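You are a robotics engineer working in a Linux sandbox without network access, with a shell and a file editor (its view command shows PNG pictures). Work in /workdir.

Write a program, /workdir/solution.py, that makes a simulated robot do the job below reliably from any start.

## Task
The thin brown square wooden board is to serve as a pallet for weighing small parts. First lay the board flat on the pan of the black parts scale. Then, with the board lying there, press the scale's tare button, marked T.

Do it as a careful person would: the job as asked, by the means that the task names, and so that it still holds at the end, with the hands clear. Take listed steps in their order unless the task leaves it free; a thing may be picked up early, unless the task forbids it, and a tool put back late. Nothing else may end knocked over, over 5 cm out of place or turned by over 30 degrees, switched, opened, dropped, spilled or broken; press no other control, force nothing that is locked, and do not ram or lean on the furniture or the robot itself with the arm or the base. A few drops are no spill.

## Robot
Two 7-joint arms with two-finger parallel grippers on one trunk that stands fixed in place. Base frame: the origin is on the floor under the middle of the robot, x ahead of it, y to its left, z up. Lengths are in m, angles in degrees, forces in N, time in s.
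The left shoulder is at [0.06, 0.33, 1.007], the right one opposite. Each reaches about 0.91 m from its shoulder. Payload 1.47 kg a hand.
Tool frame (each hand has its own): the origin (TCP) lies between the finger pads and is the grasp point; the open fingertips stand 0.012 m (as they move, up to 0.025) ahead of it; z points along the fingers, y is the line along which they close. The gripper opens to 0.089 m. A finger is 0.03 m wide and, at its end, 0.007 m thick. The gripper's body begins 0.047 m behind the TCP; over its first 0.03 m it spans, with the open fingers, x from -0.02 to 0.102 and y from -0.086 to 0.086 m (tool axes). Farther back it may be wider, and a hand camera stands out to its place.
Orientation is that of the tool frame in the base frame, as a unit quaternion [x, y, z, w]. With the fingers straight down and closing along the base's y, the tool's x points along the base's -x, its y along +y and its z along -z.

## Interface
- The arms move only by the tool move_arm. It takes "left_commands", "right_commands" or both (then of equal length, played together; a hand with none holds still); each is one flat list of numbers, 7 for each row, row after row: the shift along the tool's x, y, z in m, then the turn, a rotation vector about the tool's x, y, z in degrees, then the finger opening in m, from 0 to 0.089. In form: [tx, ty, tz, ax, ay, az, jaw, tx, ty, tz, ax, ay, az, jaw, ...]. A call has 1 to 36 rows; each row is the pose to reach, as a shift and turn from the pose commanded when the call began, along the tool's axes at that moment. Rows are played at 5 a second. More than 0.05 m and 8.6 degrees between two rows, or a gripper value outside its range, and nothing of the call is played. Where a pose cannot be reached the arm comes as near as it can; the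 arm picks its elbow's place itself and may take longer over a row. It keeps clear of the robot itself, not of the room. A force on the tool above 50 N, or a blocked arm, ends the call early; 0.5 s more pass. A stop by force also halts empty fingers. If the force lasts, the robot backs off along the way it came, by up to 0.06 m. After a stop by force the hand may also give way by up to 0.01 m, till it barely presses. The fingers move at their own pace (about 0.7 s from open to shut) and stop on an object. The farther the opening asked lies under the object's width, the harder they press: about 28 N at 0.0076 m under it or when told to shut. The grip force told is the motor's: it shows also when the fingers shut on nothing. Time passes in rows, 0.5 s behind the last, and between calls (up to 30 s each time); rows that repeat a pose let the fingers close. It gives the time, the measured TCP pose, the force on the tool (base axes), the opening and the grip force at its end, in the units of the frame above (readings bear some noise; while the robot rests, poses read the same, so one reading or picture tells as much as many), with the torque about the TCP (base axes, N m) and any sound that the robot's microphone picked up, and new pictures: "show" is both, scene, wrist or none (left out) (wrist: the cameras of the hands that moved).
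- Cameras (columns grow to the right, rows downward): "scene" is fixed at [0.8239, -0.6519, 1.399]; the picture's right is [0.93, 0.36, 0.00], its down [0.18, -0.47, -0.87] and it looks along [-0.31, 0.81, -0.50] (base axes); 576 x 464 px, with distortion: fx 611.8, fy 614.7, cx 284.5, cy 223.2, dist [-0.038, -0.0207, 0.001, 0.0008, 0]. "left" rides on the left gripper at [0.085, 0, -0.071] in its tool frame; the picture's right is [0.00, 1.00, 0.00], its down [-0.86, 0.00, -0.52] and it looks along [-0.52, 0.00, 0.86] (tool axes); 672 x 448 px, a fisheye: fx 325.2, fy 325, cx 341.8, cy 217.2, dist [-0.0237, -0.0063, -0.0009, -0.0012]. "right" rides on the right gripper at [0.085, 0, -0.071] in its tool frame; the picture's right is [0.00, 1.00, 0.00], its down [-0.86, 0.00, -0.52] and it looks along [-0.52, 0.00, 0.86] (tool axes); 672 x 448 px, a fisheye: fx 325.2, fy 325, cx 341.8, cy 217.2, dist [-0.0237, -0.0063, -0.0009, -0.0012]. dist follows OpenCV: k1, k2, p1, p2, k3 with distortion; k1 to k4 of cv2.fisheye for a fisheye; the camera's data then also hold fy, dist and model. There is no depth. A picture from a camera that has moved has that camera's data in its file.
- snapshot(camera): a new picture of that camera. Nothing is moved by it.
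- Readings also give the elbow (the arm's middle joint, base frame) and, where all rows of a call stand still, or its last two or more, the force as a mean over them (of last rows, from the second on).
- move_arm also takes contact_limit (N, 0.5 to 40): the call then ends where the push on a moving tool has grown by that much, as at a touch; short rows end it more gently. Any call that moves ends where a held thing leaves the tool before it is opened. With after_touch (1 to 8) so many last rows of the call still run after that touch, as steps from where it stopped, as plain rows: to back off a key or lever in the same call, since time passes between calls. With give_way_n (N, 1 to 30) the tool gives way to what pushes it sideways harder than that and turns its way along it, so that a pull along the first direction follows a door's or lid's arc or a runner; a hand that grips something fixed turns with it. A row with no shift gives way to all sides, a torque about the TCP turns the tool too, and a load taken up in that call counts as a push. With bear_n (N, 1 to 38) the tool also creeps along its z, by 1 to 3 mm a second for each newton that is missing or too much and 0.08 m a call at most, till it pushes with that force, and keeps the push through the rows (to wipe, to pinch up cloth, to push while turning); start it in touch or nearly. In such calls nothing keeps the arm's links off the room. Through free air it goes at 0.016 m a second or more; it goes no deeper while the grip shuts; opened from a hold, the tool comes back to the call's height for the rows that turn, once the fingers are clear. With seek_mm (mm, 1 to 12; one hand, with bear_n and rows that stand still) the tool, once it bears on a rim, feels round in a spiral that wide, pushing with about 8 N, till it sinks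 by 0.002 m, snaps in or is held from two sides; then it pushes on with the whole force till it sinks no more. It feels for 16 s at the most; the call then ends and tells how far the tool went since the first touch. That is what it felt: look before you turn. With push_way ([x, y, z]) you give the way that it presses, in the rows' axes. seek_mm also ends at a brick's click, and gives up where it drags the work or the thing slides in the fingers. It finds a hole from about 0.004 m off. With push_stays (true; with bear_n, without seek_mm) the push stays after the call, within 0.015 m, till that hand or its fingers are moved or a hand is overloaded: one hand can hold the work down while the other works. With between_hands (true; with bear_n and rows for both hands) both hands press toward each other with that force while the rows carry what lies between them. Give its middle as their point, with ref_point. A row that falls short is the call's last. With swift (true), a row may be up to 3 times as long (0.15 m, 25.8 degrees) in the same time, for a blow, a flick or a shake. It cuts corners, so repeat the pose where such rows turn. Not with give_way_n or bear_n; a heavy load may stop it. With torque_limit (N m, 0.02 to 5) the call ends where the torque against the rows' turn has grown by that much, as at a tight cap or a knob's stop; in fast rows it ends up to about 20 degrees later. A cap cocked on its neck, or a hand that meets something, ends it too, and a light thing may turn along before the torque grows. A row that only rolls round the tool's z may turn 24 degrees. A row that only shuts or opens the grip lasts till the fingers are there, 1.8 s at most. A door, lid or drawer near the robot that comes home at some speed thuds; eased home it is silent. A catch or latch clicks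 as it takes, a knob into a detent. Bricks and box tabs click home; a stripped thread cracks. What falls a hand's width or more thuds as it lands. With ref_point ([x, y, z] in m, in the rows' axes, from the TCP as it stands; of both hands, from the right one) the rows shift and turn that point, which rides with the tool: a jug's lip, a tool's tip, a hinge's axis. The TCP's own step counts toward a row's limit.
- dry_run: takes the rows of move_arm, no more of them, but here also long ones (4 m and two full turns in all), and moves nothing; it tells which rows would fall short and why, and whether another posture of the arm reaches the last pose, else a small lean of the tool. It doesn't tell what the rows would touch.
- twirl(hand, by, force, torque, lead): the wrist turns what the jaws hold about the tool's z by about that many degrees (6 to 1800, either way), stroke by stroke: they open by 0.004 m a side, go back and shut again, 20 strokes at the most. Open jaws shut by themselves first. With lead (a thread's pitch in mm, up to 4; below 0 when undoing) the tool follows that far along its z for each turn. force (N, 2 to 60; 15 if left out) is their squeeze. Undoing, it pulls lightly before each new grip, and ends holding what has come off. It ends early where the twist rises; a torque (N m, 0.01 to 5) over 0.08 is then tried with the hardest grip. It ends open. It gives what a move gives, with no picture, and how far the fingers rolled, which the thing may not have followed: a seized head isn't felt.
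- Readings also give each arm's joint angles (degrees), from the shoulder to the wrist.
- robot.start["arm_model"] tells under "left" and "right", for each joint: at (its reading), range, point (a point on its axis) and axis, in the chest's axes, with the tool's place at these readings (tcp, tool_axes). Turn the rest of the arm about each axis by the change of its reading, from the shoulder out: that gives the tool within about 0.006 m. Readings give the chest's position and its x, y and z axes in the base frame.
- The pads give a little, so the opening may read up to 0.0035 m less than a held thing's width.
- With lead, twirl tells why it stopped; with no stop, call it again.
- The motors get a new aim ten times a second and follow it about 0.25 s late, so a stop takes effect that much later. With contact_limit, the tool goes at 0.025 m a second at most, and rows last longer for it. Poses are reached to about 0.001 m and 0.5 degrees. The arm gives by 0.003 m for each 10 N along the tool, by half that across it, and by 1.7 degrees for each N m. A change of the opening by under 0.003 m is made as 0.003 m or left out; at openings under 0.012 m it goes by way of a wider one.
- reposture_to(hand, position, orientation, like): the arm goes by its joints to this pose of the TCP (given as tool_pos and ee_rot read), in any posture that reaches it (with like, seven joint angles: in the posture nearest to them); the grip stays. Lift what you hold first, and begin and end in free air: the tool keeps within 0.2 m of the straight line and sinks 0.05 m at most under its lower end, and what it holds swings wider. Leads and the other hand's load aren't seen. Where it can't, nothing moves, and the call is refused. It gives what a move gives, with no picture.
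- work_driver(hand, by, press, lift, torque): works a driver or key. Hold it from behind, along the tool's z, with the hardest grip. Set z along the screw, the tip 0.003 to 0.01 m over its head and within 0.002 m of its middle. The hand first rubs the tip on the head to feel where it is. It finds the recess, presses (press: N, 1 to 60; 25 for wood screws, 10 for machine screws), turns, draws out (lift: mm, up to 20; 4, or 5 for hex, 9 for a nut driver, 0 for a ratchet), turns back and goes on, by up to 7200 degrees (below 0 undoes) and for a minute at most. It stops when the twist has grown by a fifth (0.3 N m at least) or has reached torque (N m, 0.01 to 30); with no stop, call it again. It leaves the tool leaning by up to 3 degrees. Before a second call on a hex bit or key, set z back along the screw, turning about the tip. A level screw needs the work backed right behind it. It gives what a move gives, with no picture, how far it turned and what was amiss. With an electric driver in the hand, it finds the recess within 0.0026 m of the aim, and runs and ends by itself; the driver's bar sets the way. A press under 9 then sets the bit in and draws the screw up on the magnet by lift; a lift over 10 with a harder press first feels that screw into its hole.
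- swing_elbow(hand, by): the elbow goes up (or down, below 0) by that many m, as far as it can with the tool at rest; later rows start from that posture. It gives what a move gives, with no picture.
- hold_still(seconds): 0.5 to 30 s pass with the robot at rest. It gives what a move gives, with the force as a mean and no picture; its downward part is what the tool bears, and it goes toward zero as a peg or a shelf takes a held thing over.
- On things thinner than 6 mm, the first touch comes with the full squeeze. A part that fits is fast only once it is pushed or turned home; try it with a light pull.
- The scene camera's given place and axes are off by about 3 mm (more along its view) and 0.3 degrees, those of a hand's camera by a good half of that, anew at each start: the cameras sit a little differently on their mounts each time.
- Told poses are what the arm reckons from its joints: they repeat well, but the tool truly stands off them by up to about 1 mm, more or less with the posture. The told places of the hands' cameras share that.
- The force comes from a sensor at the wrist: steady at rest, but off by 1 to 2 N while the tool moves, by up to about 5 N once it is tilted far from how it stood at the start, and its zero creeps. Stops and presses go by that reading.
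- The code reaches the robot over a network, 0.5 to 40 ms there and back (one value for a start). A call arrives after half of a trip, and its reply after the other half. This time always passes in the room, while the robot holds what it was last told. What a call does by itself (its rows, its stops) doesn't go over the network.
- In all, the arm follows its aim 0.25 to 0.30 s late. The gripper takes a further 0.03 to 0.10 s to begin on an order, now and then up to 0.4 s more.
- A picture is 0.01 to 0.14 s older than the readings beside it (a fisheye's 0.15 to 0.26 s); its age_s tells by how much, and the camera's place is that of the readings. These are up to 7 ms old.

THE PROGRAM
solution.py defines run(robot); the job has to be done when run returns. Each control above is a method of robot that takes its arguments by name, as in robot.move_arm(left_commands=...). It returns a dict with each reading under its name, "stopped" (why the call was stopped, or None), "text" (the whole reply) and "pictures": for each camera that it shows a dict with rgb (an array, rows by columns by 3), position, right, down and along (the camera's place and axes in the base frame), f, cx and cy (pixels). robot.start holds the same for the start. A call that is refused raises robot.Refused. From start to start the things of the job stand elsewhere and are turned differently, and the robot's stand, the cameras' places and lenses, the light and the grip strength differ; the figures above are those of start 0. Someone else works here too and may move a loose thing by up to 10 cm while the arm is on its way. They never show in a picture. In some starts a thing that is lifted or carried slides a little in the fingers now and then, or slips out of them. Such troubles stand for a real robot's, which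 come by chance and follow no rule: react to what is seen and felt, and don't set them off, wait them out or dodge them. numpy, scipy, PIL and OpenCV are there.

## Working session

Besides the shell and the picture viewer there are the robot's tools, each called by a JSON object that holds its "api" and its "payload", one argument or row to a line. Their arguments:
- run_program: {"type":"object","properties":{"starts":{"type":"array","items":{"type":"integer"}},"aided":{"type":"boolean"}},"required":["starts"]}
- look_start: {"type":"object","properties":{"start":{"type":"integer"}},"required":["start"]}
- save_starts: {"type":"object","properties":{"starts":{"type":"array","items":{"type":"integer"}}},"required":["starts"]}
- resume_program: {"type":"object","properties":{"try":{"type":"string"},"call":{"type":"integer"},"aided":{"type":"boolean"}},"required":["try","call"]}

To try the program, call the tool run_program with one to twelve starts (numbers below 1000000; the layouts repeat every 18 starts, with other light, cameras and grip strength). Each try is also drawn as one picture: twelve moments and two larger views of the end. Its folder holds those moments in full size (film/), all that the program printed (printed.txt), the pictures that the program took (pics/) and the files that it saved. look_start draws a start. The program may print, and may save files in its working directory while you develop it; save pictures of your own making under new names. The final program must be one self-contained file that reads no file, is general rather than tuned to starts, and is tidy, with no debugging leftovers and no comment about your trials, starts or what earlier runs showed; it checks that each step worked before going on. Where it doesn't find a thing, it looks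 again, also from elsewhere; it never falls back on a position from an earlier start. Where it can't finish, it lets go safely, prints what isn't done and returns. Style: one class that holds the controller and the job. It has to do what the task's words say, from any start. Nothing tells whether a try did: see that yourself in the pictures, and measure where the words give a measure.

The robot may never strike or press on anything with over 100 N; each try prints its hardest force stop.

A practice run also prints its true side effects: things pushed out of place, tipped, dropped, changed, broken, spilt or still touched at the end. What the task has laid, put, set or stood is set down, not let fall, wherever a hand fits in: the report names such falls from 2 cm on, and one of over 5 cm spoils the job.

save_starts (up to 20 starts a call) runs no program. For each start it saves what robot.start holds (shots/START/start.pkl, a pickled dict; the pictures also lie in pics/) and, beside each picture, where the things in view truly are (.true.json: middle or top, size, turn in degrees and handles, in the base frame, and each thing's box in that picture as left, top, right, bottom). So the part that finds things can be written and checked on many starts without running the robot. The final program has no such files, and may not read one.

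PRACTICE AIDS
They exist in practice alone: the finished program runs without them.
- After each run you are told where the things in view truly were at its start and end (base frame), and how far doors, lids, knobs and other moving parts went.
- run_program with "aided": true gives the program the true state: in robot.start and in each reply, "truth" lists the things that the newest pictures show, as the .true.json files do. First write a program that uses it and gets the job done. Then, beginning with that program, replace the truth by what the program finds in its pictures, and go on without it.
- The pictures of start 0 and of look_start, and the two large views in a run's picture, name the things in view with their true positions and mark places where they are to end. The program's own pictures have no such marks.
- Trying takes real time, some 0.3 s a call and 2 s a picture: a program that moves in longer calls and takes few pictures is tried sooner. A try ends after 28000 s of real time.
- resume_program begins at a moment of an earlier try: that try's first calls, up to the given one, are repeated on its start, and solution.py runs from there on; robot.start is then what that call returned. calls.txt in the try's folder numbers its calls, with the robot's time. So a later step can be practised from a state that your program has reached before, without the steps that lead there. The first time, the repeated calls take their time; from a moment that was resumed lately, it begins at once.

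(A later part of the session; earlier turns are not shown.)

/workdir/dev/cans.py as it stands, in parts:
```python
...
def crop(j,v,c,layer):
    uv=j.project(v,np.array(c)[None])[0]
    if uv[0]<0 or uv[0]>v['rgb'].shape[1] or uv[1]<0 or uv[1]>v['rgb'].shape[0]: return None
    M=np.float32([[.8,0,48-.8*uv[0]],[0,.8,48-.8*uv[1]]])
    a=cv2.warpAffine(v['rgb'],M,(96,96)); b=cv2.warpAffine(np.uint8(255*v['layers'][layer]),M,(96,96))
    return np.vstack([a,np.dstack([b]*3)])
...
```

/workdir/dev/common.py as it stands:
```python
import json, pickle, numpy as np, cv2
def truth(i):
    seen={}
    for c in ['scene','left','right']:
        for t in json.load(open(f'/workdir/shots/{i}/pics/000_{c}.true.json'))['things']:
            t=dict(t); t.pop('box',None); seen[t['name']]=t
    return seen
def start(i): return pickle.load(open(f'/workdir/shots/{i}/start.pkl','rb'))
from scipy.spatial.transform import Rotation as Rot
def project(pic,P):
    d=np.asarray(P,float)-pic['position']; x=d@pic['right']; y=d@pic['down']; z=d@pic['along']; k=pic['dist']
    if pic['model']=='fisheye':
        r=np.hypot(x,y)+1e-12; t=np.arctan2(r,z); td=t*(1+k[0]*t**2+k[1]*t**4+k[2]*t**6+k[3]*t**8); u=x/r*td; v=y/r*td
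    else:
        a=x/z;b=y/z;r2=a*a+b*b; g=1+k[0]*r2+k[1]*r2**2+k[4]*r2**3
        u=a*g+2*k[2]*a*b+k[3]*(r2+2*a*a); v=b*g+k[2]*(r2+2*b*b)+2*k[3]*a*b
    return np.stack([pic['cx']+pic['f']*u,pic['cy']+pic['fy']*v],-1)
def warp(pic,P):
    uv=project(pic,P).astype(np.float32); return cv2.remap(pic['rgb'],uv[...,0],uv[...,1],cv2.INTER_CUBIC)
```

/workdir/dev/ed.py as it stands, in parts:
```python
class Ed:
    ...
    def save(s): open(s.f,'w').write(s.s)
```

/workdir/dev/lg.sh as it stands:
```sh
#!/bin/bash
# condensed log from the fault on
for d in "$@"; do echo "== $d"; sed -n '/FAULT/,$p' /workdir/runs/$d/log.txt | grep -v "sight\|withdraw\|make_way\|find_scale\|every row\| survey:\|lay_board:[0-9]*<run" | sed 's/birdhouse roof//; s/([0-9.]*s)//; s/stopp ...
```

```bash
cd /workdir && sed -n 325,585p dev/core.py
```

```text
                edge, half = sign * size[axis] / 2, size[1 - axis] / 2 - 0.004
                strip = self.lattice((edge - slack - 0.002, edge + slack + 0.002), (-half, half), 0.001)
                facing = sign * (self.to_own(tried, view["position"])[axis] - edge) > 0
                layers = self.sample(view, self.to_base(tried, np.roll(strip, axis, -1),
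                                                        levels[0 if facing else 1]))
                seen = layers[SEEN, 4:] * layers[SEEN, :-4] > 0.98
                inward = sign * ((layers[:, :-4] - layers[:, 4:]) * seen).mean(2)
                share = 0.3 if view["name"] == "scene" else 1
                scores[axis] = scores[axis] + share * edge_score(inward)
                weight += share * seen.mean()
            scores = ndimage.gaussian_filter1d(scores, 1.2, axis=1)
            contrast = scores.max(1).sum() / weight
            if contrast > best[0]:
                shift = scores.argmax(1) * 0.001 - slack
                best = contrast, np.array([*self.to_base(tried, shift, 0)[:2], yaw])
        return best

    def find_board(self, views, held_at=None):
        """The board's place, or None. It is the square of wood that is redder than the bench."""
        def template(points):
            depth = self.depth_in(np.zeros(3), BOARD_SIZE, points)
            inside, ring = depth > 0.003, (depth < -0.004) & (depth > -0.025)
            kernel = inside / inside.sum() - ring / ring.sum()
            return {RED: kernel, BLACK: -0.4 * kernel}

        def edge_score(inward):
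            return inward[RED] - 0.7 * inward[BLACK] + 3 * np.clip(np.abs(inward[LIGHT]), 0, 0.25)

        z = held_at or self.bench + SCALE_HEIGHT / 3
        score, board = self.search(views, z + BOARD_HEIGHT, template, range(-45, 45, 5))[0]
        if score < 0.35:
            return None
        for turns in (np.arange(-6, 7, 1.5), np.arange(-1, 1.5, 0.5)):
            z = held_at or self.support(board) or self.bench + SCALE_HEIGHT * 2 / 3
            contrast, board = self.fit_edges(views, board, BOARD_SIZE, (z, z + BOARD_HEIGHT),
                                             edge_score, turns)
        return np.array([*board[:2], self.quarter(board[2])]) if contrast > 0.3 else None

    def fit_display(self, views, scale, z):
        """Shift the scale's place onto its pale display. Give the contrast and that place."""
        near = np.array([*self.to_base(scale, DISPLAY_AT, 0)[:2], scale[2]])
        contrast, display = self.fit_edges(views, near, DISPLAY_SIZE, (z, z),
                                           lambda inward: inward[LIGHT], [0])
        return contrast, scale + display - near

    def fit_rim(self, views, scale, turns):
        """Shift the scale's place onto its black rim. Give the contrast and that place."""
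        return self.fit_edges(views, scale, SCALE_SIZE, (self.bench, self.bench + SCALE_HEIGHT),
                              lambda inward: inward[BLACK], turns, slack=0.008)

    def find_scale(self, views):
        """The scale's place, or None. It is the black slab with a pale display at one end."""
        def template(points):
            depth = self.depth_in(np.zeros(3), SCALE_SIZE, points)
            pan = self.depth_in(np.array([*PAN_AT, 0]), BOARD_SIZE, points)
            display = self.depth_in(np.array([*DISPLAY_AT, 0]), DISPLAY_SIZE, points)
            black = (depth > 0.002) & (pan < -0.002) & (display < -0.002)
            ring, pale = (depth < -0.006) & (depth > -0.025), display > 0.002
            return {BLACK: black / black.sum() - 0.3 * ring / ring.sum() - 0.4 * pale / pale.sum(),
                    WOOD: 0.3 * ring / ring.sum()}

        z = self.bench + SCALE_HEIGHT
        for score, scale in self.search(views, z, template, range(-180, 180, 5)):
            if score > 0.7:
                _, scale = self.fit_display(views, scale, z)
                rim, scale = self.fit_rim(views, scale, np.arange(-5, 5.5, 0.5))
                contrast, scale = self.fit_display(views, scale, z)
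                if contrast > 0.38 and rim > 0.18:
                    return scale
        return None

    def sight_bench(self, views):
        """Set the bench's height to that at which the hands' cameras agree on the scale."""
        found = [(view["position"], self.find_scale([view])) for view in views if view["name"] in SIDE]
        if len(found) == 2 and all(scale is not None for _, scale in found):
            z = self.bench + SCALE_HEIGHT
            slopes = [(eye[:2] - scale[:2]) / (eye[2] - z) for eye, scale in found]
            parallax, apart = slopes[1] - slopes[0], (found[0][1] - found[1][1])[:2]
            self.bench += np.clip(apart @ parallax / (parallax @ parallax), -0.05, 0.05)

    def wood_votes(self, views, height):
        """For each map cell at a height: how many cameras see bench or scale right through it,
        and how many see something else. The far scene camera counts for a little less."""
        points = self.to_base(np.zeros(3), self.grid, self.bench + height)
        votes = np.zeros((2, *self.grid.shape[:2]))
        for view in views:
            layers, eye = self.sample(view, points), view["position"]
            over = eye[2] - self.bench
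            behind = eye + (points - eye) * (over - SCALE_HEIGHT) / (over - height)
            clear = (layers[WOOD] > 0.7) | (self.depth_in(self.scale, SCALE_SIZE, behind) > -0.014)
            share = (layers[SEEN] > 0.9) * (0.9 if view["name"] == "scene" else 1)
            votes += share * np.array([clear, ~clear])
        return votes

    def map_bench(self, views):
        """Map the bench's front edge and, level by level, the room between the things on it."""
        clear, blocked = self.wood_votes(views, 0)
        deep = ndimage.binary_opening(clear > 0, np.ones((8, 1)))
        columns = np.flatnonzero(deep.any(0))
        xs, ys = self.grid[deep.argmax(0)[columns], columns].T
        line = np.array([0, np.median(xs)])
        for band in (0.06, 0.03, 0.015):
            near = np.abs(xs - np.polyval(line, ys)) < band
            line = np.polyfit(ys[near], xs[near], 1) if near.sum() > 20 else line
        self.footing = self.grid[..., 0] - np.polyval(line, self.grid[..., 1])

        things = ndimage.binary_opening((blocked >= clear) & (self.footing > 0.025), iterations=2)
        heights = np.full(things.shape, 0.01)
        for height in np.arange(0.01, TALLEST, 0.01):
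            hidden = things & (self.wood_votes(views, height)[0] == 0)
            heights[ndimage.binary_opening(hidden)] = height + 0.01
        heights = ndimage.grey_dilation(heights, 5) * things
        heights[self.depth_in(self.scale, SCALE_SIZE, self.grid) > 0] = SCALE_HEIGHT
        self.room = np.stack([
            CELL * (ndimage.distance_transform_edt(~taken) - ndimage.distance_transform_edt(taken))
            if taken.any() else np.ones(taken.shape)
            for taken in (heights > level + 1e-6 for level in np.arange(0, TALLEST + LAYER, LAYER))])

    def survey(self):
        """Find the scale and the board, from one lookout after another, and map the bench."""
        self.withdraw()
        missing = "scale"
        for x, y in LOOKOUTS:
            self.move(self.lookout(x, y), show="both")
            views = self.views()
            if not self.bench_felt:
                self.sight_bench(views)
            scale = self.find_scale(views)
            if scale is None and self.scale is not None:  # the board may cover the display
                rim, scale = self.fit_rim(views, self.scale, [0])
                scale = scale if rim > 0.18 else None
            if scale is None:
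                continue
            self.scale, missing = scale, "board"
            self.board = self.find_board(views)
            if self.board is not None:
                self.map_bench(views)
                return
        raise RuntimeError(f"the {missing} was not found")

    def board_still_at(self, board, limit):
        """The board's place in the newest pictures, or None if it isn't near this place."""
        seen = self.find_board(self.views())
        if seen is None:
            return None
        turn = self.quarter(seen[2] - board[2])
        if np.linalg.norm(seen[:2] - board[:2]) > limit or abs(turn) > 8:
            return None
        return np.array([*seen[:2], board[2] + turn])

    # ------------------------------------------------------------------ planning

    def cells(self, points):
        """Map indices of base points."""
        index = np.round((points[..., :2] - self.grid[0, 0]) / CELL).astype(int)
        return tuple(np.moveaxis(np.clip(index, 0, np.array(self.grid.shape[:2]) - 1), -1, 0))

    def clearance(self, points):
        """The least level distance from these points to anything that stands higher."""
        layer = np.clip((points[:, 2] - self.bench) / LAYER + 1e-3, 0, len(self.room) - 1)
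        return self.room[(layer.astype(int), *self.cells(points))].min()

    def hand_clearance(self, poses, widen=0.0):
        points = self.hand_points.copy()
        points[:, 1] += widen * np.sign(points[:, 1]) * (points[:, 2] > -0.1)
        return min(self.clearance(tip + points @ axes.T) for tip, axes in poses.values())

    def pinch(self, board, z, leans, gap=0.0):
        """Poses with the fingertips at the middles of the board's left and right edges.

        The hands are splayed, which keeps the wrists apart.
        """
        poses = {}
        for hand, lean in leans.items():
            own = (-(BOARD_HEIGHT - GRIP_HEIGHT) / 2 / np.tan(np.radians(lean)),
                   SIDE[hand] * (BOARD_SIZE[1] / 2 + FINGER_THICKNESS + gap))
            poses[hand] = self.to_base(board, own, z), self.axes(lean, board[2], -SIDE[hand] * SPLAY)
        return poses

    @staticmethod
    def along(route):
        """Places at short steps along a route."""
        places = [route[0]]
        for start, end in zip(route, route[1:]):
            count = 1 + int(max(np.linalg.norm((end - start)[:2]) / 0.02, abs(end - start)[2] / 10))
            places += [start + (end - start) * part / count for part in range(1, count + 1)]
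        return places

    def plan_carry(self, board, z, margin):
        """The hands' leans and a route from this place to the pan, or None if there is no room."""
        pan, high = self.pan(), self.bench + CARRY_HEIGHT + GRIP_HEIGHT
        leans = {}
        for hand in SIDE:
            for lean in LEANS:
                poses = [self.pinch(place, level, {hand: lean})[hand]
                         for place, level in ((board, z + HOVER_HEIGHT), (pan, high))]
                if min(self.spare_reach(hand, *pose) for pose in poses) > 0.012:
                    leans[hand] = lean
                    break
            else:
                return None
        if self.hand_clearance(self.pinch(board, z + GRIP_HEIGHT, leans, FINGER_GAP)) < margin:
            return None

        def room(place):
            return min(self.clearance(self.outline(place, high - 0.008)),
                       self.hand_clearance(self.pinch(place, high, leans)))

        ends = min(room(board), room(pan), 0.04)
        routes = [[board, np.array([board[0] + (pan[0] - board[0]) * ahead,
                                    board[1] + (pan[1] - board[1]) * across + aside, pan[2]]), pan]
                  for aside in (0, -0.04, 0.04)
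                  for ahead, across in ((0.5, 0.5), (0.7, 0.3), (0.3, 0.7), (0.8, 0), (0, 0.8))]
        rooms = [min(ends, *map(room, self.along(route))) for route in routes]
        best = int(np.argmax(np.array(rooms) > max(rooms) - 0.004))
        if rooms[best] < min(margin, max(ends - 0.005, 0.005)):
            return None
        hover = self.pinch(board, z + HOVER_HEIGHT, leans, FINGER_GAP)
        stops = [self.overhead(hover), hover, self.pinch(board, z + GRIP_HEIGHT, leans, -0.015)]
        stops += [self.pinch(place, high, leans, -0.015) for place in routes[best]]
        return (leans, routes[best]) if self.in_reach(stops) else None

    def pressing(self, hand, board, z, lean, heading):
        """The pose with the parted fingertips on the board's middle."""
        return {hand: (np.array([*board[:2], z]), self.axes(lean, board[2] + heading))}

    def slide_targets(self, board):
        """Where to slide the board, nearest first: to the pan if it lies on the scale, else to
        where it can be carried from."""
        def slid_to(spot):
            turn, most = self.quarter(self.pan()[2] - board[2]), SLIDE_TURN * np.linalg.norm(spot - board[:2])
            return np.array([*spot, board[2] + np.clip(turn, -most, most)])

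        if self.lies_on_scale(board):
            yield slid_to(self.pan()[:2])
            return
        spots = self.grid[::4, ::4][self.footing[::4, ::4] > 0.07]
        lengths = np.linalg.norm(spots - board[:2], axis=1)
        spots = spots[np.argsort(lengths)][np.sort(lengths) > 0.03]
        for margin, spot in itertools.product((0.03, 0.015), spots):
            target = slid_to(spot)
            if self.clearance(self.outline(target, self.bench)) < margin:
                continue
            places = np.array(self.along([board, target]))
            rooms = np.array([self.clearance(self.outline(place, self.bench)) for place in places])
            gone = np.linalg.norm((places - board)[:, :2], axis=1)
            if (np.all(rooms >= np.minimum(0.012, rooms[0] - 0.004 + 0.2 * gone))
                    and self.plan_carry(target, self.bench, margin)):
                yield target

    def plan_slide(self, board, top):
        """The hand, lean, heading and target for a slide, or None if there is no room."""
        for target in self.slide_targets(board):
            options = []
            for hand, heading in itertools.product(SIDE, np.array([0, -20, 20, -40, 40]) - target[2]):
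                for lean in LEANS:
                    poses = [self.pressing(hand, place, top, lean, heading)
                             for place in self.along([board, target])]
                    if min(self.spare_reach(hand, *pose[hand]) for pose in poses) > 0.03:
                        room = min(self.hand_clearance(pose, 0.02) for pose in poses)
                        own_side = SIDE[hand] * board[1] > 0
```

```bash
cd /workdir && N=70 W=170 dev/lg.sh 014_start51; ls runs/014_start51 runs/014_start51/film runs/014_start51/pics
```

```text
== 014_start51
FAULT ('offpinch', -0.05) close_in
10 close_in:668 t29 l[459 113 921] r[577 -20 920] F[0 0 0] F[-1 0 0] 
 find_board [ 0.526 0.052 40.5 ] err [2.2 0.1] 0.5 
11 close_in:674 t31 l[460 113 882] r[579 -20 882] F[0 0 0] F[ 0 -1 0] 
12 feel_down:232 t33 l[461 114 862] r[579 -19 863] F[0 0 0] F[ 0 -1 0] 
13 close_in:679 t34 l[461 113 862] r[580 -20 863] F[0 0 0] F[-1 -1 0] 
 find_board [ 0.525 0.051 40. ] err [ 1.4 -0.6] 0.0 
14 close_in:682 t36 l[468 107 862] r[573 -14 863] F[0 0 0] F[-1 -1 0] 
15 carry_board:726 t37 l[429 74 863] r[535 -45 862] F[0 0 0] F[0 0 0] 
16 carry:657 t40 l[434 70 862] r[533 -45 863] F[-8 9 4] F[ 7 -9 0] 
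 TRUTH [0.524 0.052 0.865] -> [0.527 0.049 0.866] 40.0 40.0
17 carry:657 t41 l[434 70 892] r[534 -44 897] F[-8 9 -1] F[ 7 -10 0] 
 TRUTH [0.527 0.049 0.866] -> [0.527 0.05 0.898] 40.0 40.0
18 carry:657 t47 l[728 128 896] r[733 -24 897] F[ 0 11 -1] F[ -1 -12 1] 
 TRUTH [0.527 0.05 0.898] -> [0.787 0.052 0.896] 40.0 0.0
19 carry:657 t50 l[787 210 896] r[793 58 896] F[ 0 11 -1] F[ -2 -12 1] 
 TRUTH [0.787 0.052 0.896] -> [0.846 0.134 0.896] 0.0 0.0
 centre_over_pan False 
20 carry:657 t52 l[733 128 896] r[738 -25 899] F[ 0 12 -1] F[ -1 -13 1] 
 TRUTH [0.846 0.134 0.896] -> [0.792 0.052 0.896] 0.0 0.0
21 carry:657 t57 l[478 106 893] r[576 -10 899] F[-9 11 -1] F[ 8 -11 0] 
 TRUTH [0.792 0.052 0.896] -> [0.571 0.083 0.893] 0.0 39.0
22 carry:657 t58 l[478 106 883] r[577 -9 887] F[-8 9 0] F[ 7 -9 0] 
 TRUTH [0.571 0.083 0.893] -> [0.571 0.084 0.882] 39.0 39.0
23 carry:657 t64 l[478 106 862] r[578 -11 864] F[-2 1 1] F[ 0 -2 0] STOP 25 (left hand): contact
 TRUTH [0.571 0.084 0.882] -> [0.571 0.084 0.867] 39.0 39.0
24 set_down:722 t65 l[473 111 862] r[583 -16 865] F[0 0 0] F[-1 0 0] 
25 set_down:722 t66 l[468 118 862] r[588 -22 865] F[0 0 0] F[-1 -1 0] 
 find_board [ 0.571 0.085 40. ] err [0.4 0.9] 0.0 
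30 close_in:668 t78 l[508 147 921] r[624 12 920] F[0 0 0] F[-1 -1 0] 
 find_board [ 0.572 0.085 39.5 ] err [1.2 1.2] -0.5 
31 close_in:674 t80 l[508 147 882] r[624 13 882] F[0 0 0] F[ 0 -1 0] 
32 feel_down:232 t81 l[508 148 862] r[624 13 863] F[0 0 0] F[-1 0 0] 
33 close_in:679 t83 l[508 148 862] r[624 13 863] F[0 0 0] F[0 0 0] 
 find_board [ 0.572 0.084 39.5 ] err [ 1. -0.1] -0.5 
34 close_in:682 t85 l[514 140 863] r[617 19 863] F[0 0 0] F[-1 -1 0] 
35 carry:657 t87 l[519 136 862] r[617 19 863] F[-8 10 4] F[ 6 -9 1] 
36 carry:657 t89 l[519 136 893] r[617 19 897] F[-8 9 -1] F[ 7 -9 0] 
 TRUTH [0.573 0.082 0.865] -> [0.573 0.082 0.896] 39.0 38.0
37 carry:657 t92 l[735 121 897] r[740 -31 897] F[-1 12 0] F[ -3 -12 1] 
 TRUTH [0.573 0.082 0.896] -> [0.743 0.046 0.898] 38.0 0.0
 TRUTH parts scale pan [0.798 0.13 0.878] -> [0.867 0.138 0.878] -90.0 -52.0
 TRUTH parts scale tare button [0.694 0.074 0.879] -> [0.82 0.031 0.879] None None
 TRUTH parts scale [0.78 0.13 0.869] -> [0.853 0.127 0.869] -90.0 -52.0
38 carry:657 t96 l[788 208 897] r[794 56 896] F[-1 11 0] F[ -1 -12 0] 
 TRUTH [0.743 0.046 0.898] -> [0.796 0.133 0.898] 0.0 1.0
 TRUTH parts scale pan [0.867 0.138 0.878] -> [0.88 0.141 0.878] -52.0 -42.0
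 TRUTH parts scale tare button [0.82 0.031 0.879] -> [0.852 0.027 0.879] None None
 TRUTH parts scale [0.853 0.127 0.869] -> [0.868 0.127 0.869] -52.0 -42.0
 find_board [0.793 0.133 0. ] err [-3. 0.] -1.0 
 centre_over_pan True 
39 carry:657 t98 l[788 209 885] r[794 57 886] F[ 0 12 0] F[ -1 -12 2] 
 TRUTH [0.796 0.133 0.898] -> [0.797 0.133 0.888] 1.0 0.0
40 carry:657 t100 l[788 210 880] r[794 56 882] F[0 1 0] F[-2 -2 1] STOP 9 (right hand): contact
 TRUTH [0.797 0.133 0.888] -> [0.797 0.133 0.883] 0.0 0.0
41 set_down:722 t101 l[788 217 881] r[794 49 882] F[0 0 0] F[-2 0 1] 
42 set_down:722 t102 l[788 225 880] r[794 41 882] F[0 0 0] F[-2 0 1] 
runs/014_start51:
calls.txt
film
film.png
log.txt
pics
printed.txt
solution.py
v02.pkl
v07.pkl
v10.pkl
v13.pkl
v19.pkl
v21.pkl
v27.pkl
v30.pkl
v33.pkl
v38.pkl
v44.pkl
v45.pkl
v46.pkl
v47.pkl

runs/014_start51/film:
00_0s.png
01_8s.png
02_18s.png
03_34s.png
04_47s.png
05_59s.png
06_69s.png
07_77s.png
08_89s.png
09_108s.png
10_115s.png
11_118s.png

runs/014_start51/pics:
000_left.json
000_left.png
000_right.json
000_right.png
000_scene.json
000_scene.png
003_left.json
003_left.png
003_right.json
003_right.png
003_scene.json
003_scene.png
010_left.json
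010_left.png
010_right.json
010_right.png
010_scene.json
010_scene.png
013_left.json
013_left.png
013_right.json
013_right.png
013_scene.json
013_scene.png
016_left.json
016_left.png
016_right.json
016_right.png
016_scene.json
016_scene.png
024_left.json
024_left.png
024_right.json
024_right.png
027_left.json
027_left.png
027_right.json
027_right.png
036_left.json
036_left.png
036_right.json
036_right.png
036_scene.json
036_scene.png
039_left.json
039_left.png
039_right.json
039_right.png
039_scene.json
039_scene.png
042_left.json
042_left.png
042_right.json
042_right.png
042_scene.json
042_scene.png
048_left.json
048_left.png
048_right.json
048_right.png
056_left.json
056_left.png
056_right.json
056_right.png
056_scene.json
056_scene.png
057_left.json
057_left.png
057_right.json
057_right.png
057_scene.json
057_scene.png
058_left.json
058_left.png
058_right.json
058_right.png
058_scene.json
058_scene.png
059_left.json
059_left.png
059_right.json
059_right.png
059_scene.json
059_scene.png
```

```bash
cd /workdir/runs/014_start51 && python3 -c "
from PIL import Image
fs=['pics/024_left.png','pics/024_right.png','pics/048_left.png','pics/048_right.png']
ims=[Image.open(f).convert('RGB') for f in fs]
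W,H=ims[0].size
o=Image.new('RGB',(2*W,2*H))
for i,m in enumerate(ims): o.paste(m,((i%2)*W,(i//2)*H))
o.save('/workdir/dev/t.png')
fs=['film/04_47s.png','film/07_77s.png','film/08_89s.png','film/09_108s.png']
ims=[Image.open(f).convert('RGB') for f in fs]
W,H=ims[0].size; print(W,H)
o=Image.new('RGB',(2*W,2*H))
for i,m in enumerate(ims): o.paste(m,((i%2)*W,(i//2)*H))
o.save('/workdir/dev/t1.png')
"; cat printed.txt; sed -n 40,52p calls.txt | cut -c1-200
```

```text
640 400
Not done: laying the board on the pan and taring the scale (the scale was not found).
40 99.8 s move_arm
41 101.1 s move_arm
42 102.5 s move_arm
43 105.0 s move_arm
44 108.4 s move_arm
45 111.5 s move_arm
46 115.0 s move_arm
47 118.4 s move_arm
```

View /workdir/dev/t.png

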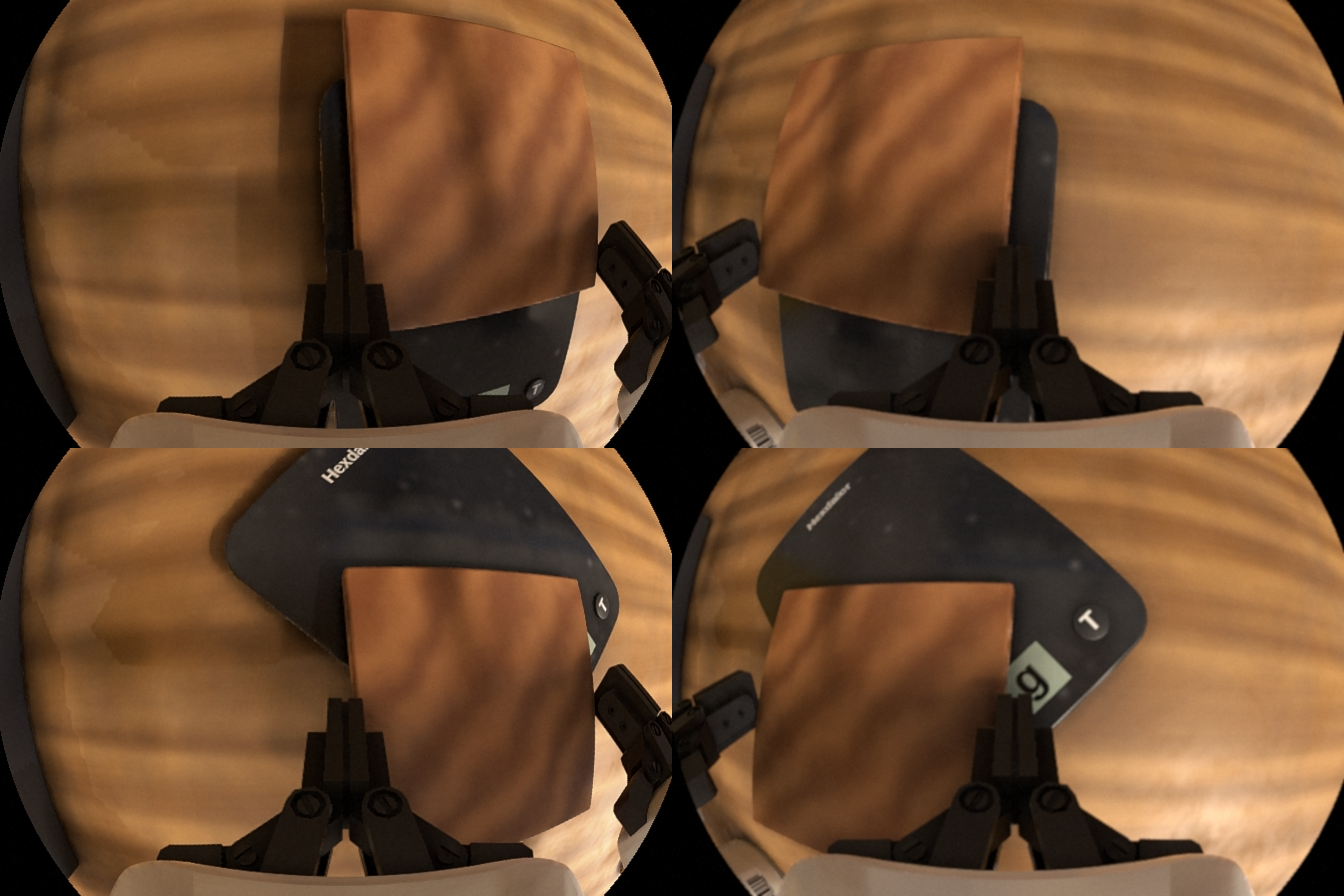

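View /workdir/dev/t1.png

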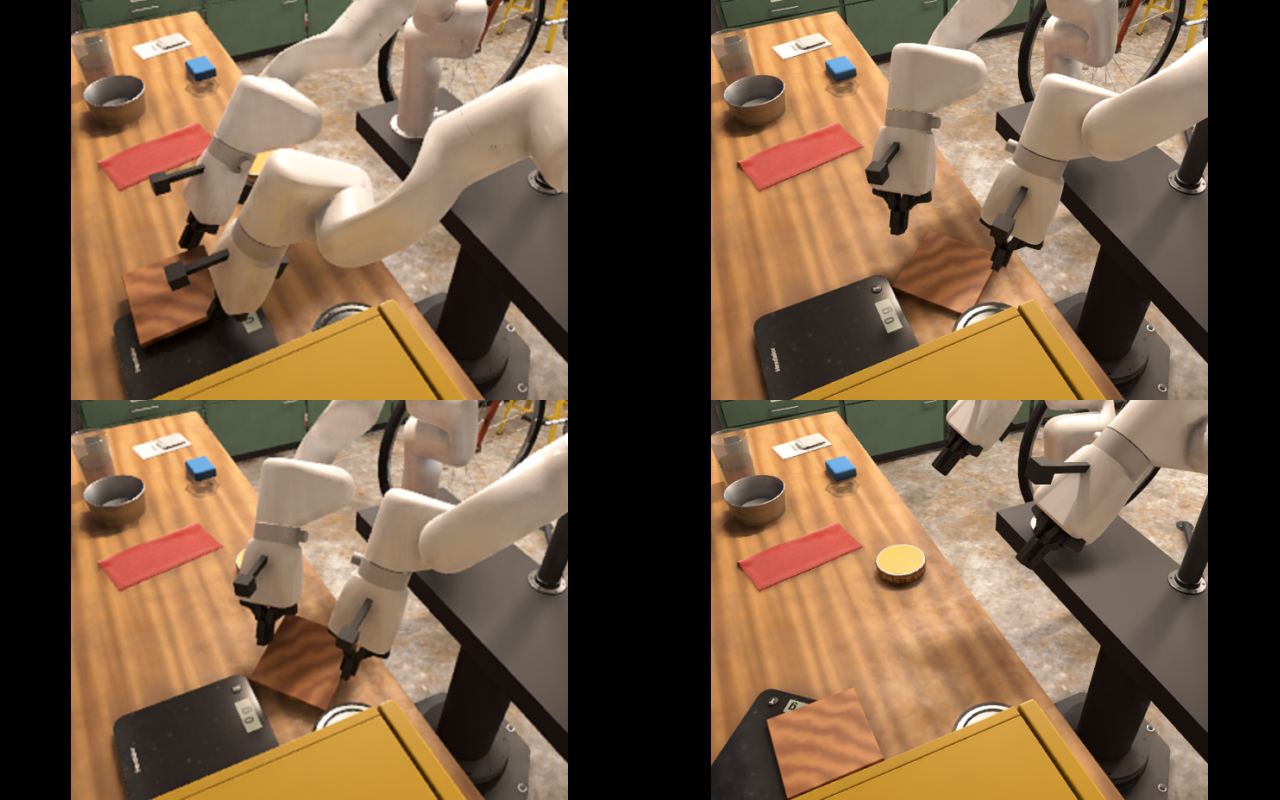

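```bash
cd /workdir/runs/014_start51 && python3 -c "
import pickle
for n in ('v19','v21','v27','v33','v38'):
    d=pickle.load(open(n+'.pkl','rb'))
    print(n,d['truth']['birdhouse roof'], d['truth']['parts scale'])
    s=d['state']; print('   ',s['left_torque'],s['right_torque'],s['left_contact_force'],s['right_contact_force'])
print(d['state']['text'])
"; sed -n 1,30p log.txt | cut -c1-200; cat /workdir/dev/held.py
```

```text
v19 {'name': 'birdhouse roof', 'centre': [0.846, 0.134, 0.896], 'size': [0.14, 0.14, 0.011], 'yaw': 0.0, 'tilt': 4, 'foot_top_z': [0.885, 0.906]} {'name': 'parts scale', 'centre': [0.78, 0.13, 0.869], 'size': [0.17, 0.22, 0.018], 'yaw': -90.0, 'tilt': 0, 'foot_top_z': [0.86, 0.878]}
    [0.24, -0.03, -0.03] [-0.15, -0.09, -0.01] [-0.5, 11.1, -0.7] [-1.5, -11.9, 0.6]
v21 {'name': 'birdhouse roof', 'centre': [0.571, 0.083, 0.893], 'size': [0.14, 0.14, 0.011], 'yaw': 39.0, 'tilt': 7, 'foot_top_z': [0.876, 0.91]} {'name': 'parts scale', 'centre': [0.78, 0.13, 0.869], 'size': [0.17, 0.22, 0.018], 'yaw': -90.0, 'tilt': 0, 'foot_top_z': [0.86, 0.878]}
    [0.18, 0.24, -0.05] [-0.2, -0.26, -0.04] [-8.9, 10.7, -1.0] [8.5, -11.2, 0.5]
v27 {'name': 'birdhouse roof', 'centre': [0.571, 0.084, 0.865], 'size': [0.14, 0.14, 0.011], 'yaw': 40.0, 'tilt': 0, 'foot_top_z': [0.86, 0.871]} {'name': 'parts scale', 'centre': [0.78, 0.13, 0.869], 'size': [0.17, 0.22, 0.018], 'yaw': -90.0, 'tilt': 0, 'foot_top_z': [0.86, 0.878]}
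    [-0.03, -0.05, -0.05] [0.12, -0.07, 0.08] [-0.1, 0.2, -0.2] [-2.2, -0.7, 1.3]
v33 {'name': 'birdhouse roof', 'centre': [0.571, 0.084, 0.865], 'size': [0.14, 0.14, 0.011], 'yaw': 40.0, 'tilt': 0, 'foot_top_z': [0.86, 0.871]} {'name': 'parts scale', 'centre': [0.78, 0.13, 0.869], 'size': [0.17, 0.22, 0.018], 'yaw': -90.0, 'tilt': 0, 'foot_top_z': [0.86, 0.878]}
    [-0.06, -0.02, -0.03] [0.05, -0.1, -0.01] [-0.2, 0.3, 0.3] [-0.5, -0.4, 0.0]
v38 {'name': 'birdhouse roof', 'centre': [0.796, 0.133, 0.898], 'size': [0.14, 0.14, 0.011], 'yaw': 1.0, 'tilt': 11, 'foot_top_z': [0.878, 0.919]} {'name': 'parts scale', 'centre': [0.868, 0.127, 0.869], 'size': [0.17, 0.22, 0.018], 'yaw': -42.0, 'tilt': 0, 'foot_top_z': [0.86, 0.878]}
    [0.2, -0.08, -0.03] [-0.15, -0.08, 0.02] [-0.7, 11.3, -0.3] [-1.1, -11.8, 0.5]
clock: 95.5
left_tool_pos: [0.7909, 0.2112, 0.9258]
left_ee_rot: [0.975, -0.012, 0.216, 0.058]
left_contact_force: [-0.7, 11.3, -0.3]
left_mean force: [-0.56, 11.31, -0.33]
left_torque: [0.2, -0.08, -0.03]
left_opening: 0.0
left_finger_force: 22.6
left_joint angles: [-1.6, 39.7, 14.1, 78.1, -8.8, 37.6, 11.6]
left_elbow: [0.2869, 0.324, 1.2001]
right_tool_pos: [0.7923, 0.0537, 0.9247]
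right_ee_rot: [0.952, 0.019, 0.3, -0.055]
right_contact_force: [-1.1, -11.8, 0.5]
right_mean force: [-1.0, -11.57, 0.55]
right_torque: [-0.15, -0.08, 0.02]
right_opening: 0.0
right_finger_force: 22.9
right_joint angles: [41.0, 60.4, -24.5, 49.6, 12.7, 38.9, 24.9]
right_elbow: [0.284, -0.1639, 1.1101]
left joints allow a turn about the tool's z of: [210.0, -190.0]
right joints allow a turn about the tool's z of: [160.0, -220.0]
chest position: [-0.0, -0.0001, 1.0071]
chest axes: [[1.0, 0.0, 0.0], [0.0, 1.0, 0.0], [0.0, 0.0, 1.0]]
1 get_ready:216<run:813 t6 l[ 430  201 1107] r[ 430 -200 1107] F[0 0 0] F[-1  0  0] 
2 survey:448<run:814 t8 l[ 471  140 1096] r[ 470 -141 1098] F[0 0 0] F[-2 -1  1] 
    sight_bench None 0.8585 (1.3s)
    find_scale [0.78  0.133 0.   ] err [-0.  3.] 0.0 (0.8s)
    find_board [ 0.525  0.053 39.   ] err [1.3 0.8] -1.0 (0.3s)
3 make_way:221<feel_bench:609 t13 l[ 400  300 1119] F[0 0 0] 
4 feel_bench:610<run:815 t15 r[594 -85 888] F[-1  0  1] 
5 feel_down:232<feel_bench:610 t18 r[595 -85 860] F[-1  0  1] stopped in row 9 (right hand): the force on the tool changed by as much as 
6 withdraw:228<survey:445 t20 r[ 595  -86 1030] F[-1  0  1] 
7 survey:448<feel_bench:613 t23 l[ 470  140 1100] r[ 470 -140 1100] F[0 0 0] F[-2 -1  1] 
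    find_scale [0.78  0.133 0.5  ] err [-0.   3.2] 0.5 (0.9s)
    find_board [ 0.524  0.052 40.   ] err [0.5 0.2] 0.0 (0.4s)
8 lay_board:747<run:817 t26 l[ 470  141 1100] r[ 470 -140 1101] F[0 0 0] F[-2 -1  1] 
9 dry every row is in reach
FAULT ('offpinch', -0.05) close_in
10 close_in:668<carry_board:726 t29 l[459 113 921] r[577 -20 920] F[0 0 0] F[-1  0  0] 
    find_board [ 0.526  0.052 40.5  ] err [2.2 0.1] 0.5 (0.3s)
11 close_in:674<carry_board:726 t31 l[460 113 882] r[579 -20 882] F[0 0 0] F[ 0 -1  0] 
12 feel_down:232<close_in:676 t33 l[461 114 862] r[579 -19 863] F[0 0 0] F[ 0 -1  0] 
13 close_in:679<carry_board:726 t34 l[461 113 862] r[580 -20 863] F[0 0 0] F[-1 -1  0] 
    find_board [ 0.525  0.051 40.   ] err [ 1.4 -0.6] 0.0 (0.3s)
14 close_in:682<carry_board:726 t36 l[468 107 862] r[573 -14 863] F[0 0 0] F[-1 -1  0] 
15 carry_board:726<lay_board:754 t37 l[429  74 863] r[535 -45 862] F[0 0 0] F[0 0 0] 
16 carry:657<carry_board:730 t40 l[434  70 862] r[533 -45 863] F[-8  9  4] F[ 7 -9  0] 
   TRUTH birdhouse roof [0.524 0.052 0.865] -> [0.527 0.049 0.866] 40.0 40.0
17 carry:657<carry_board:731 t41 l[434  70 892] r[534 -44 897] F[-8  9 -1] F[  7 -10   0] 
   TRUTH birdhouse roof [0.527 0.049 0.866] -> [0.527 0.05  0.898] 40.0 40.0
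18 carry:657<follow:691 t47 l[728 128 896] r[733 -24 897] F[ 0 11 -1] F[ -1 -12   1] 
   TRUTH birdhouse roof [0.527 0.05  0.898] -> [0.787 0.052 0.896] 40.0 0.0
19 carry:657<follow:691 t50 l[787 210 896] r[793  58 896] F[ 0 11 -1] F[ -2 -12   1] 
from ev import *
for f in [f for p in sys.argv[1:] for f in sorted(glob.glob('../runs/%s*/v*.pkl'%p))]:
    d=pickle.load(open(f,'rb'))
    if not d['tag'].startswith('carry:'): continue
    j=job(d); b,s=trues(d['truth']); j.scale=s; z=d['truth']['birdhouse roof']['centre'][2]-.0055
    if not(np.hypot(*(b-j.pan())[:2])<.03 and z>.89): continue
    v=[x for x in j.views() if x['name']!='scene']
    log=spy(j); print(f[8:-4],'B',err(j.find_board(v,z),b),*log[:4],'| true off',err(b,j.pan()))
```

```bash
cd /workdir && sed -n 272,326p dev/core.py; python3 -c "
from PIL import Image
a=Image.open('runs/014_start51/film/07_77s.png').convert('RGB').crop((120,200,400,380)).resize((840,540),Image.LANCZOS)
b=Image.open('runs/014_start51/film/08_89s.png').convert('RGB').crop((120,200,400,380)).resize((840,540),Image.LANCZOS)
c=Image.open('runs/014_start51/pics/042_right.png').convert('RGB')
d=Image.open('runs/014_start51/pics/042_left.png').convert('RGB')
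o=Image.new('RGB',(1680,990)); o.paste(a,(0,0)); o.paste(b,(840,0)); o.paste(d,(0,540)); o.paste(c,(840,540)); o.save('dev/t.png')"
```

```text
    def read_view(self, name, picture):
        """Turn a picture into layers, with colours taken relative to the bench's wood."""
        logs = np.log(cv2.GaussianBlur(picture["rgb"].astype(np.float32), (0, 0), 0.8) + 4)
        red, yellow = logs[..., 0] - logs[..., 1], logs[..., 1] - logs[..., 2]
        hue, chroma, light = np.degrees(np.arctan2(yellow, red)), np.hypot(red, yellow), logs.mean(2)
        seen = np.ones_like(light)
        if name in SIDE:
            half = np.array([(0.016, y, z) for y, z in FINGER_OUTLINE])
            own = np.vstack([half[::-1] * (1, -1, 1), half]) - TIP
            edge = self.project(picture, self.tip(name) + own @ self.measured_axes(name).T)
            below = [(edge[-1, 0] + 90, len(seen)), (edge[0, 0] - 90, len(seen))]
            cv2.fillPoly(seen, [np.vstack([edge, below]).astype(np.int32)], 0)
        view = dict(picture, name=name, layers=[seen, hue, chroma, light])
        top = self.sample(view, self.to_base(np.zeros(3), self.grid[30:-20], self.bench))
        top = top[1:, (top[0] > 0.99) & (np.abs(top[1] - 52) < 18) & (top[2] > 0.35) & (top[3] > 3.8)]
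        wood_hue, wood_chroma, wood_light = np.median(top, 1) if top.size else (52, 0.6, 4.8)
        redder, richer, brighter = wood_hue - hue, chroma / wood_chroma, light - wood_light
        wood = (redder > -9) & (redder < 20) & (richer > 0.5) & (richer < 1.45) & (brighter > -1.2)
        bare = wood & (redder > -6) & (richer > 0.66 - 0.3 * np.clip(brighter, -0.2, 0.5))
        black = np.clip(-2.5 * brighter + 2 * (1 - richer) - 1.7, 0, 1)
        board = wood * np.clip(redder / 7, -0.5, 1.3)
        view["layers"] = [np.float32(seen * layer) for layer in (1, bare, board, black, brighter)]
        return view

    def views(self):
        return [self.read_view(name, picture) for name, picture in self.state["pictures"].items()]

    def search(self, views, z, template, yaws):
        """The best few (score, place) at which the layers, seen on a level, meet a template."""
        points = self.to_base(np.zeros(3), self.grid, z)
        total = sum(self.sample(view, points) * (0.5 if view["name"] == "scene" else 1)
                    for view in views)
        layers = np.float32(total / np.maximum(total[SEEN], 0.5))
        patch = self.lattice((-0.16, 0.16), (-0.16, 0.16), CELL)
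        scores = np.stack([
            sum(cv2.filter2D(layers[layer], -1, np.float32(kernel), borderType=cv2.BORDER_CONSTANT)
                for layer, kernel in template(self.to_base((0, 0, -yaw), patch, 0)).items())
            for yaw in yaws])
        peaks = np.argwhere(scores == ndimage.maximum_filter(scores, (19, 15, 15), mode="wrap"))
        peaks = peaks[np.argsort(-scores[tuple(peaks.T)])[:3]]
        return [(scores[turn, row, column], np.array([*self.grid[row, column], yaws[turn]]))
                for turn, row, column in peaks]

    def fit_edges(self, views, place, size, levels, edge_score, turns, slack=0.014):
        """Turn and shift a slab between two levels onto its outline in the views.

        Give the outline's contrast and the slab's place.
        """
        best = -np.inf, place
        for yaw in place[2] + np.asarray(turns):
            tried = np.array([*place[:2], yaw])
            scores, weight = [0, 0], 1e-6
            for view, axis, sign in itertools.product(views, (0, 1), (1, -1)):
                edge, half = sign * size[axis] / 2, size[1 - axis] / 2 - 0.004
                strip = self.lattice((edge - slack - 0.002, edge + slack + 0.002), (-half, half), 0.001)
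```

View /workdir/dev/t.png

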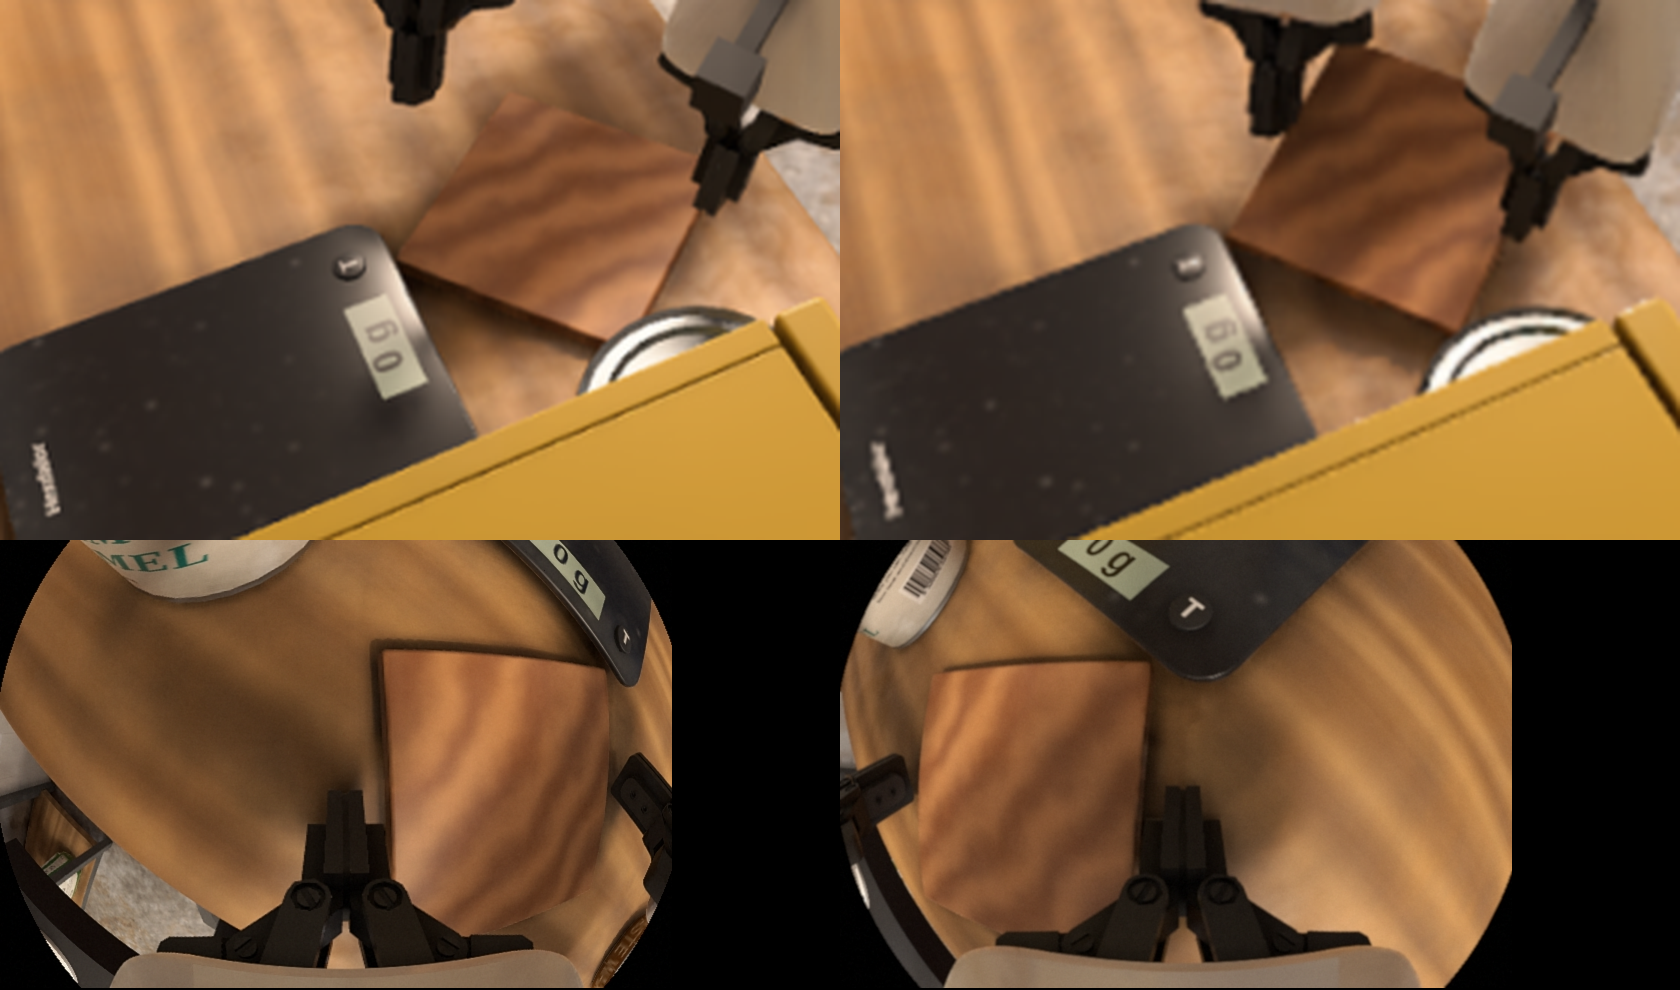

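```bash
cd /workdir/dev && cat ev.py && python3 - <<'E'
import pickle,glob
for f in sorted(glob.glob('../runs/*/v*.pkl')):
    d=pickle.load(open(f,'rb'))
    if not str(d.get('tag','')).startswith('carry:'): continue
    b=d['truth'].get('birdhouse roof')
    if b: print(f[8:-4],b['tilt'],b['foot_top_z'],end=' | ')
E
```

```text
import sys,glob,time,types
from common import *
import core
def job(d,bench=.86):
    st=dict(start(0)); st.update(d.get('state',{})); st['pictures']=d['pictures']
    if 'state' not in d:
        for h in set(d['pictures'])-{'scene'}:
            p=d['pictures'][h]; Rc=np.column_stack([p['right'],p['down'],p['along']]); Rt=np.array([[0,1,0],[-.856,0,-.517],[-.517,0,.856]]).T
            R=Rc@Rt.T; st[h+'_ee_rot']=Rot.from_matrix(R).as_quat(); st[h+'_tool_pos']=p['position']-R@[.085,0,-.071]
    j=core.PalletJob(types.SimpleNamespace(start=st)); j.bench=bench
    return j
def trues(T):
    b=T['birdhouse roof']; p=T['parts scale pan']; y=np.radians(p['yaw']+90)
    return np.array([*b['centre'][:2],b['yaw']]),np.array([p['top'][0]-.018*np.cos(y),p['top'][1]-.018*np.sin(y),p['yaw']+90])
def err(a,t): return 'NONE' if a is None else '%5.1f %5.1f %5.1f'%(*(1000*(a-t)[:2]),(a[2]-t[2]+45)%90-45)
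def spy(j):
    log=[]
    for n in('search','fit_edges'):
        def w(f):
            def g(*a,**k): r=f(*a,**k); log.append('/'.join('%.2f'%x[0] for x in r[:2]) if isinstance(r,list) else '%.2f'%r[0]); return r
            return g
        setattr(j,n,w(getattr(j,n)))
    return log
if __name__=='__main__':
    for i in range(18):
        st=start(i); j=job(dict(pictures={'scene':st['pictures']['scene']},state=st)); b,s=trues(truth(i)); log=spy(j)
        t=time.time(); v=j.views(); sc=j.find_scale(v); j.scale=s; bo=j.find_board(v)
        print(i,'scale',err(sc,s),'board',err(bo,b),*log,round(time.time()-t,1))
    for f in sorted(glob.glob('../runs/007*/v*.pkl')):
        d=pickle.load(open(f,'rb'))
        if d['tag'] in('start','lifted','above'): continue
        j=job(d); b,s=trues(d['truth']); log=spy(j); v=j.views(); sc=j.find_scale(v); j.scale=s; bo=j.find_board(v)
        print(f[8:],'scale',err(sc,s),'board',err(bo,b),*log)
011_start26/v24 0 [0.891, 0.903] | 011_start26/v25 0 [0.894, 0.906] | 011_start26/v26 1 [0.894, 0.907] | 011_start26/v27 1 [0.881, 0.893] | 011_start27/v15 1 [0.89, 0.905] | 011_start27/v16 1 [0.891, 0.905] | 011_start27/v17 1 [0.893, 0.907] | 011_start27/v18 1 [0.88, 0.894] | 011_start28/v76 1 [0.891, 0.905] | 011_start28/v77 1 [0.892, 0.907] | 011_start28/v78 2 [0.891, 0.909] | 011_start28/v79 2 [0.879, 0.896] | 011_start29/v24 0 [0.891, 0.903] | 011_start29/v25 1 [0.894, 0.907] | 011_start29/v26 1 [0.894, 0.906] | 011_start29/v27 1 [0.881, 0.894] | 011_start30/v24 0 [0.891, 0.903] | 011_start30/v25 0 [0.894, 0.906] | 011_start30/v26 0 [0.893, 0.905] | 011_start30/v27 0 [0.881, 0.893] | 011_start31/v24 0 [0.891, 0.903] | 011_start31/v25 0 [0.894, 0.906] | 011_start31/v26 0 [0.895, 0.907] | 011_start31/v27 1 [0.881, 0.894] | 012_start28/v17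 2 [0.892, 0.907] | 012_start32/v17 2 [0.892, 0.907] | 012_start34/v17 1 [0.893, 0.907] | 012_start35/v17 1 [0.893, 0.907] | 013_start45/v19 2 [0.89, 0.908] | 013_start50/v18 2 [0.891, 0.908] | 013_start52/v18 2 [0.892, 0.908] | 013_start52/v39 2 [0.892, 0.909] | 013_start53/v18 1 [0.891, 0.907] | 013_start53/v58 1 [0.892, 0.906] | 014_start39/v29 1 [0.893, 0.906] | 014_start39/v55 0 [0.893, 0.906] | 014_start42/v25 1 [0.892, 0.906] | 014_start43/v31 2 [0.892, 0.907] | 014_start50/v18 2 [0.893, 0.91] | 014_start50/v47 2 [0.893, 0.908] | 014_start51/v19 4 [0.885, 0.906] | 014_start51/v21 7 [0.876, 0.91] | 014_start51/v38 11 [0.878, 0.919] | 
```

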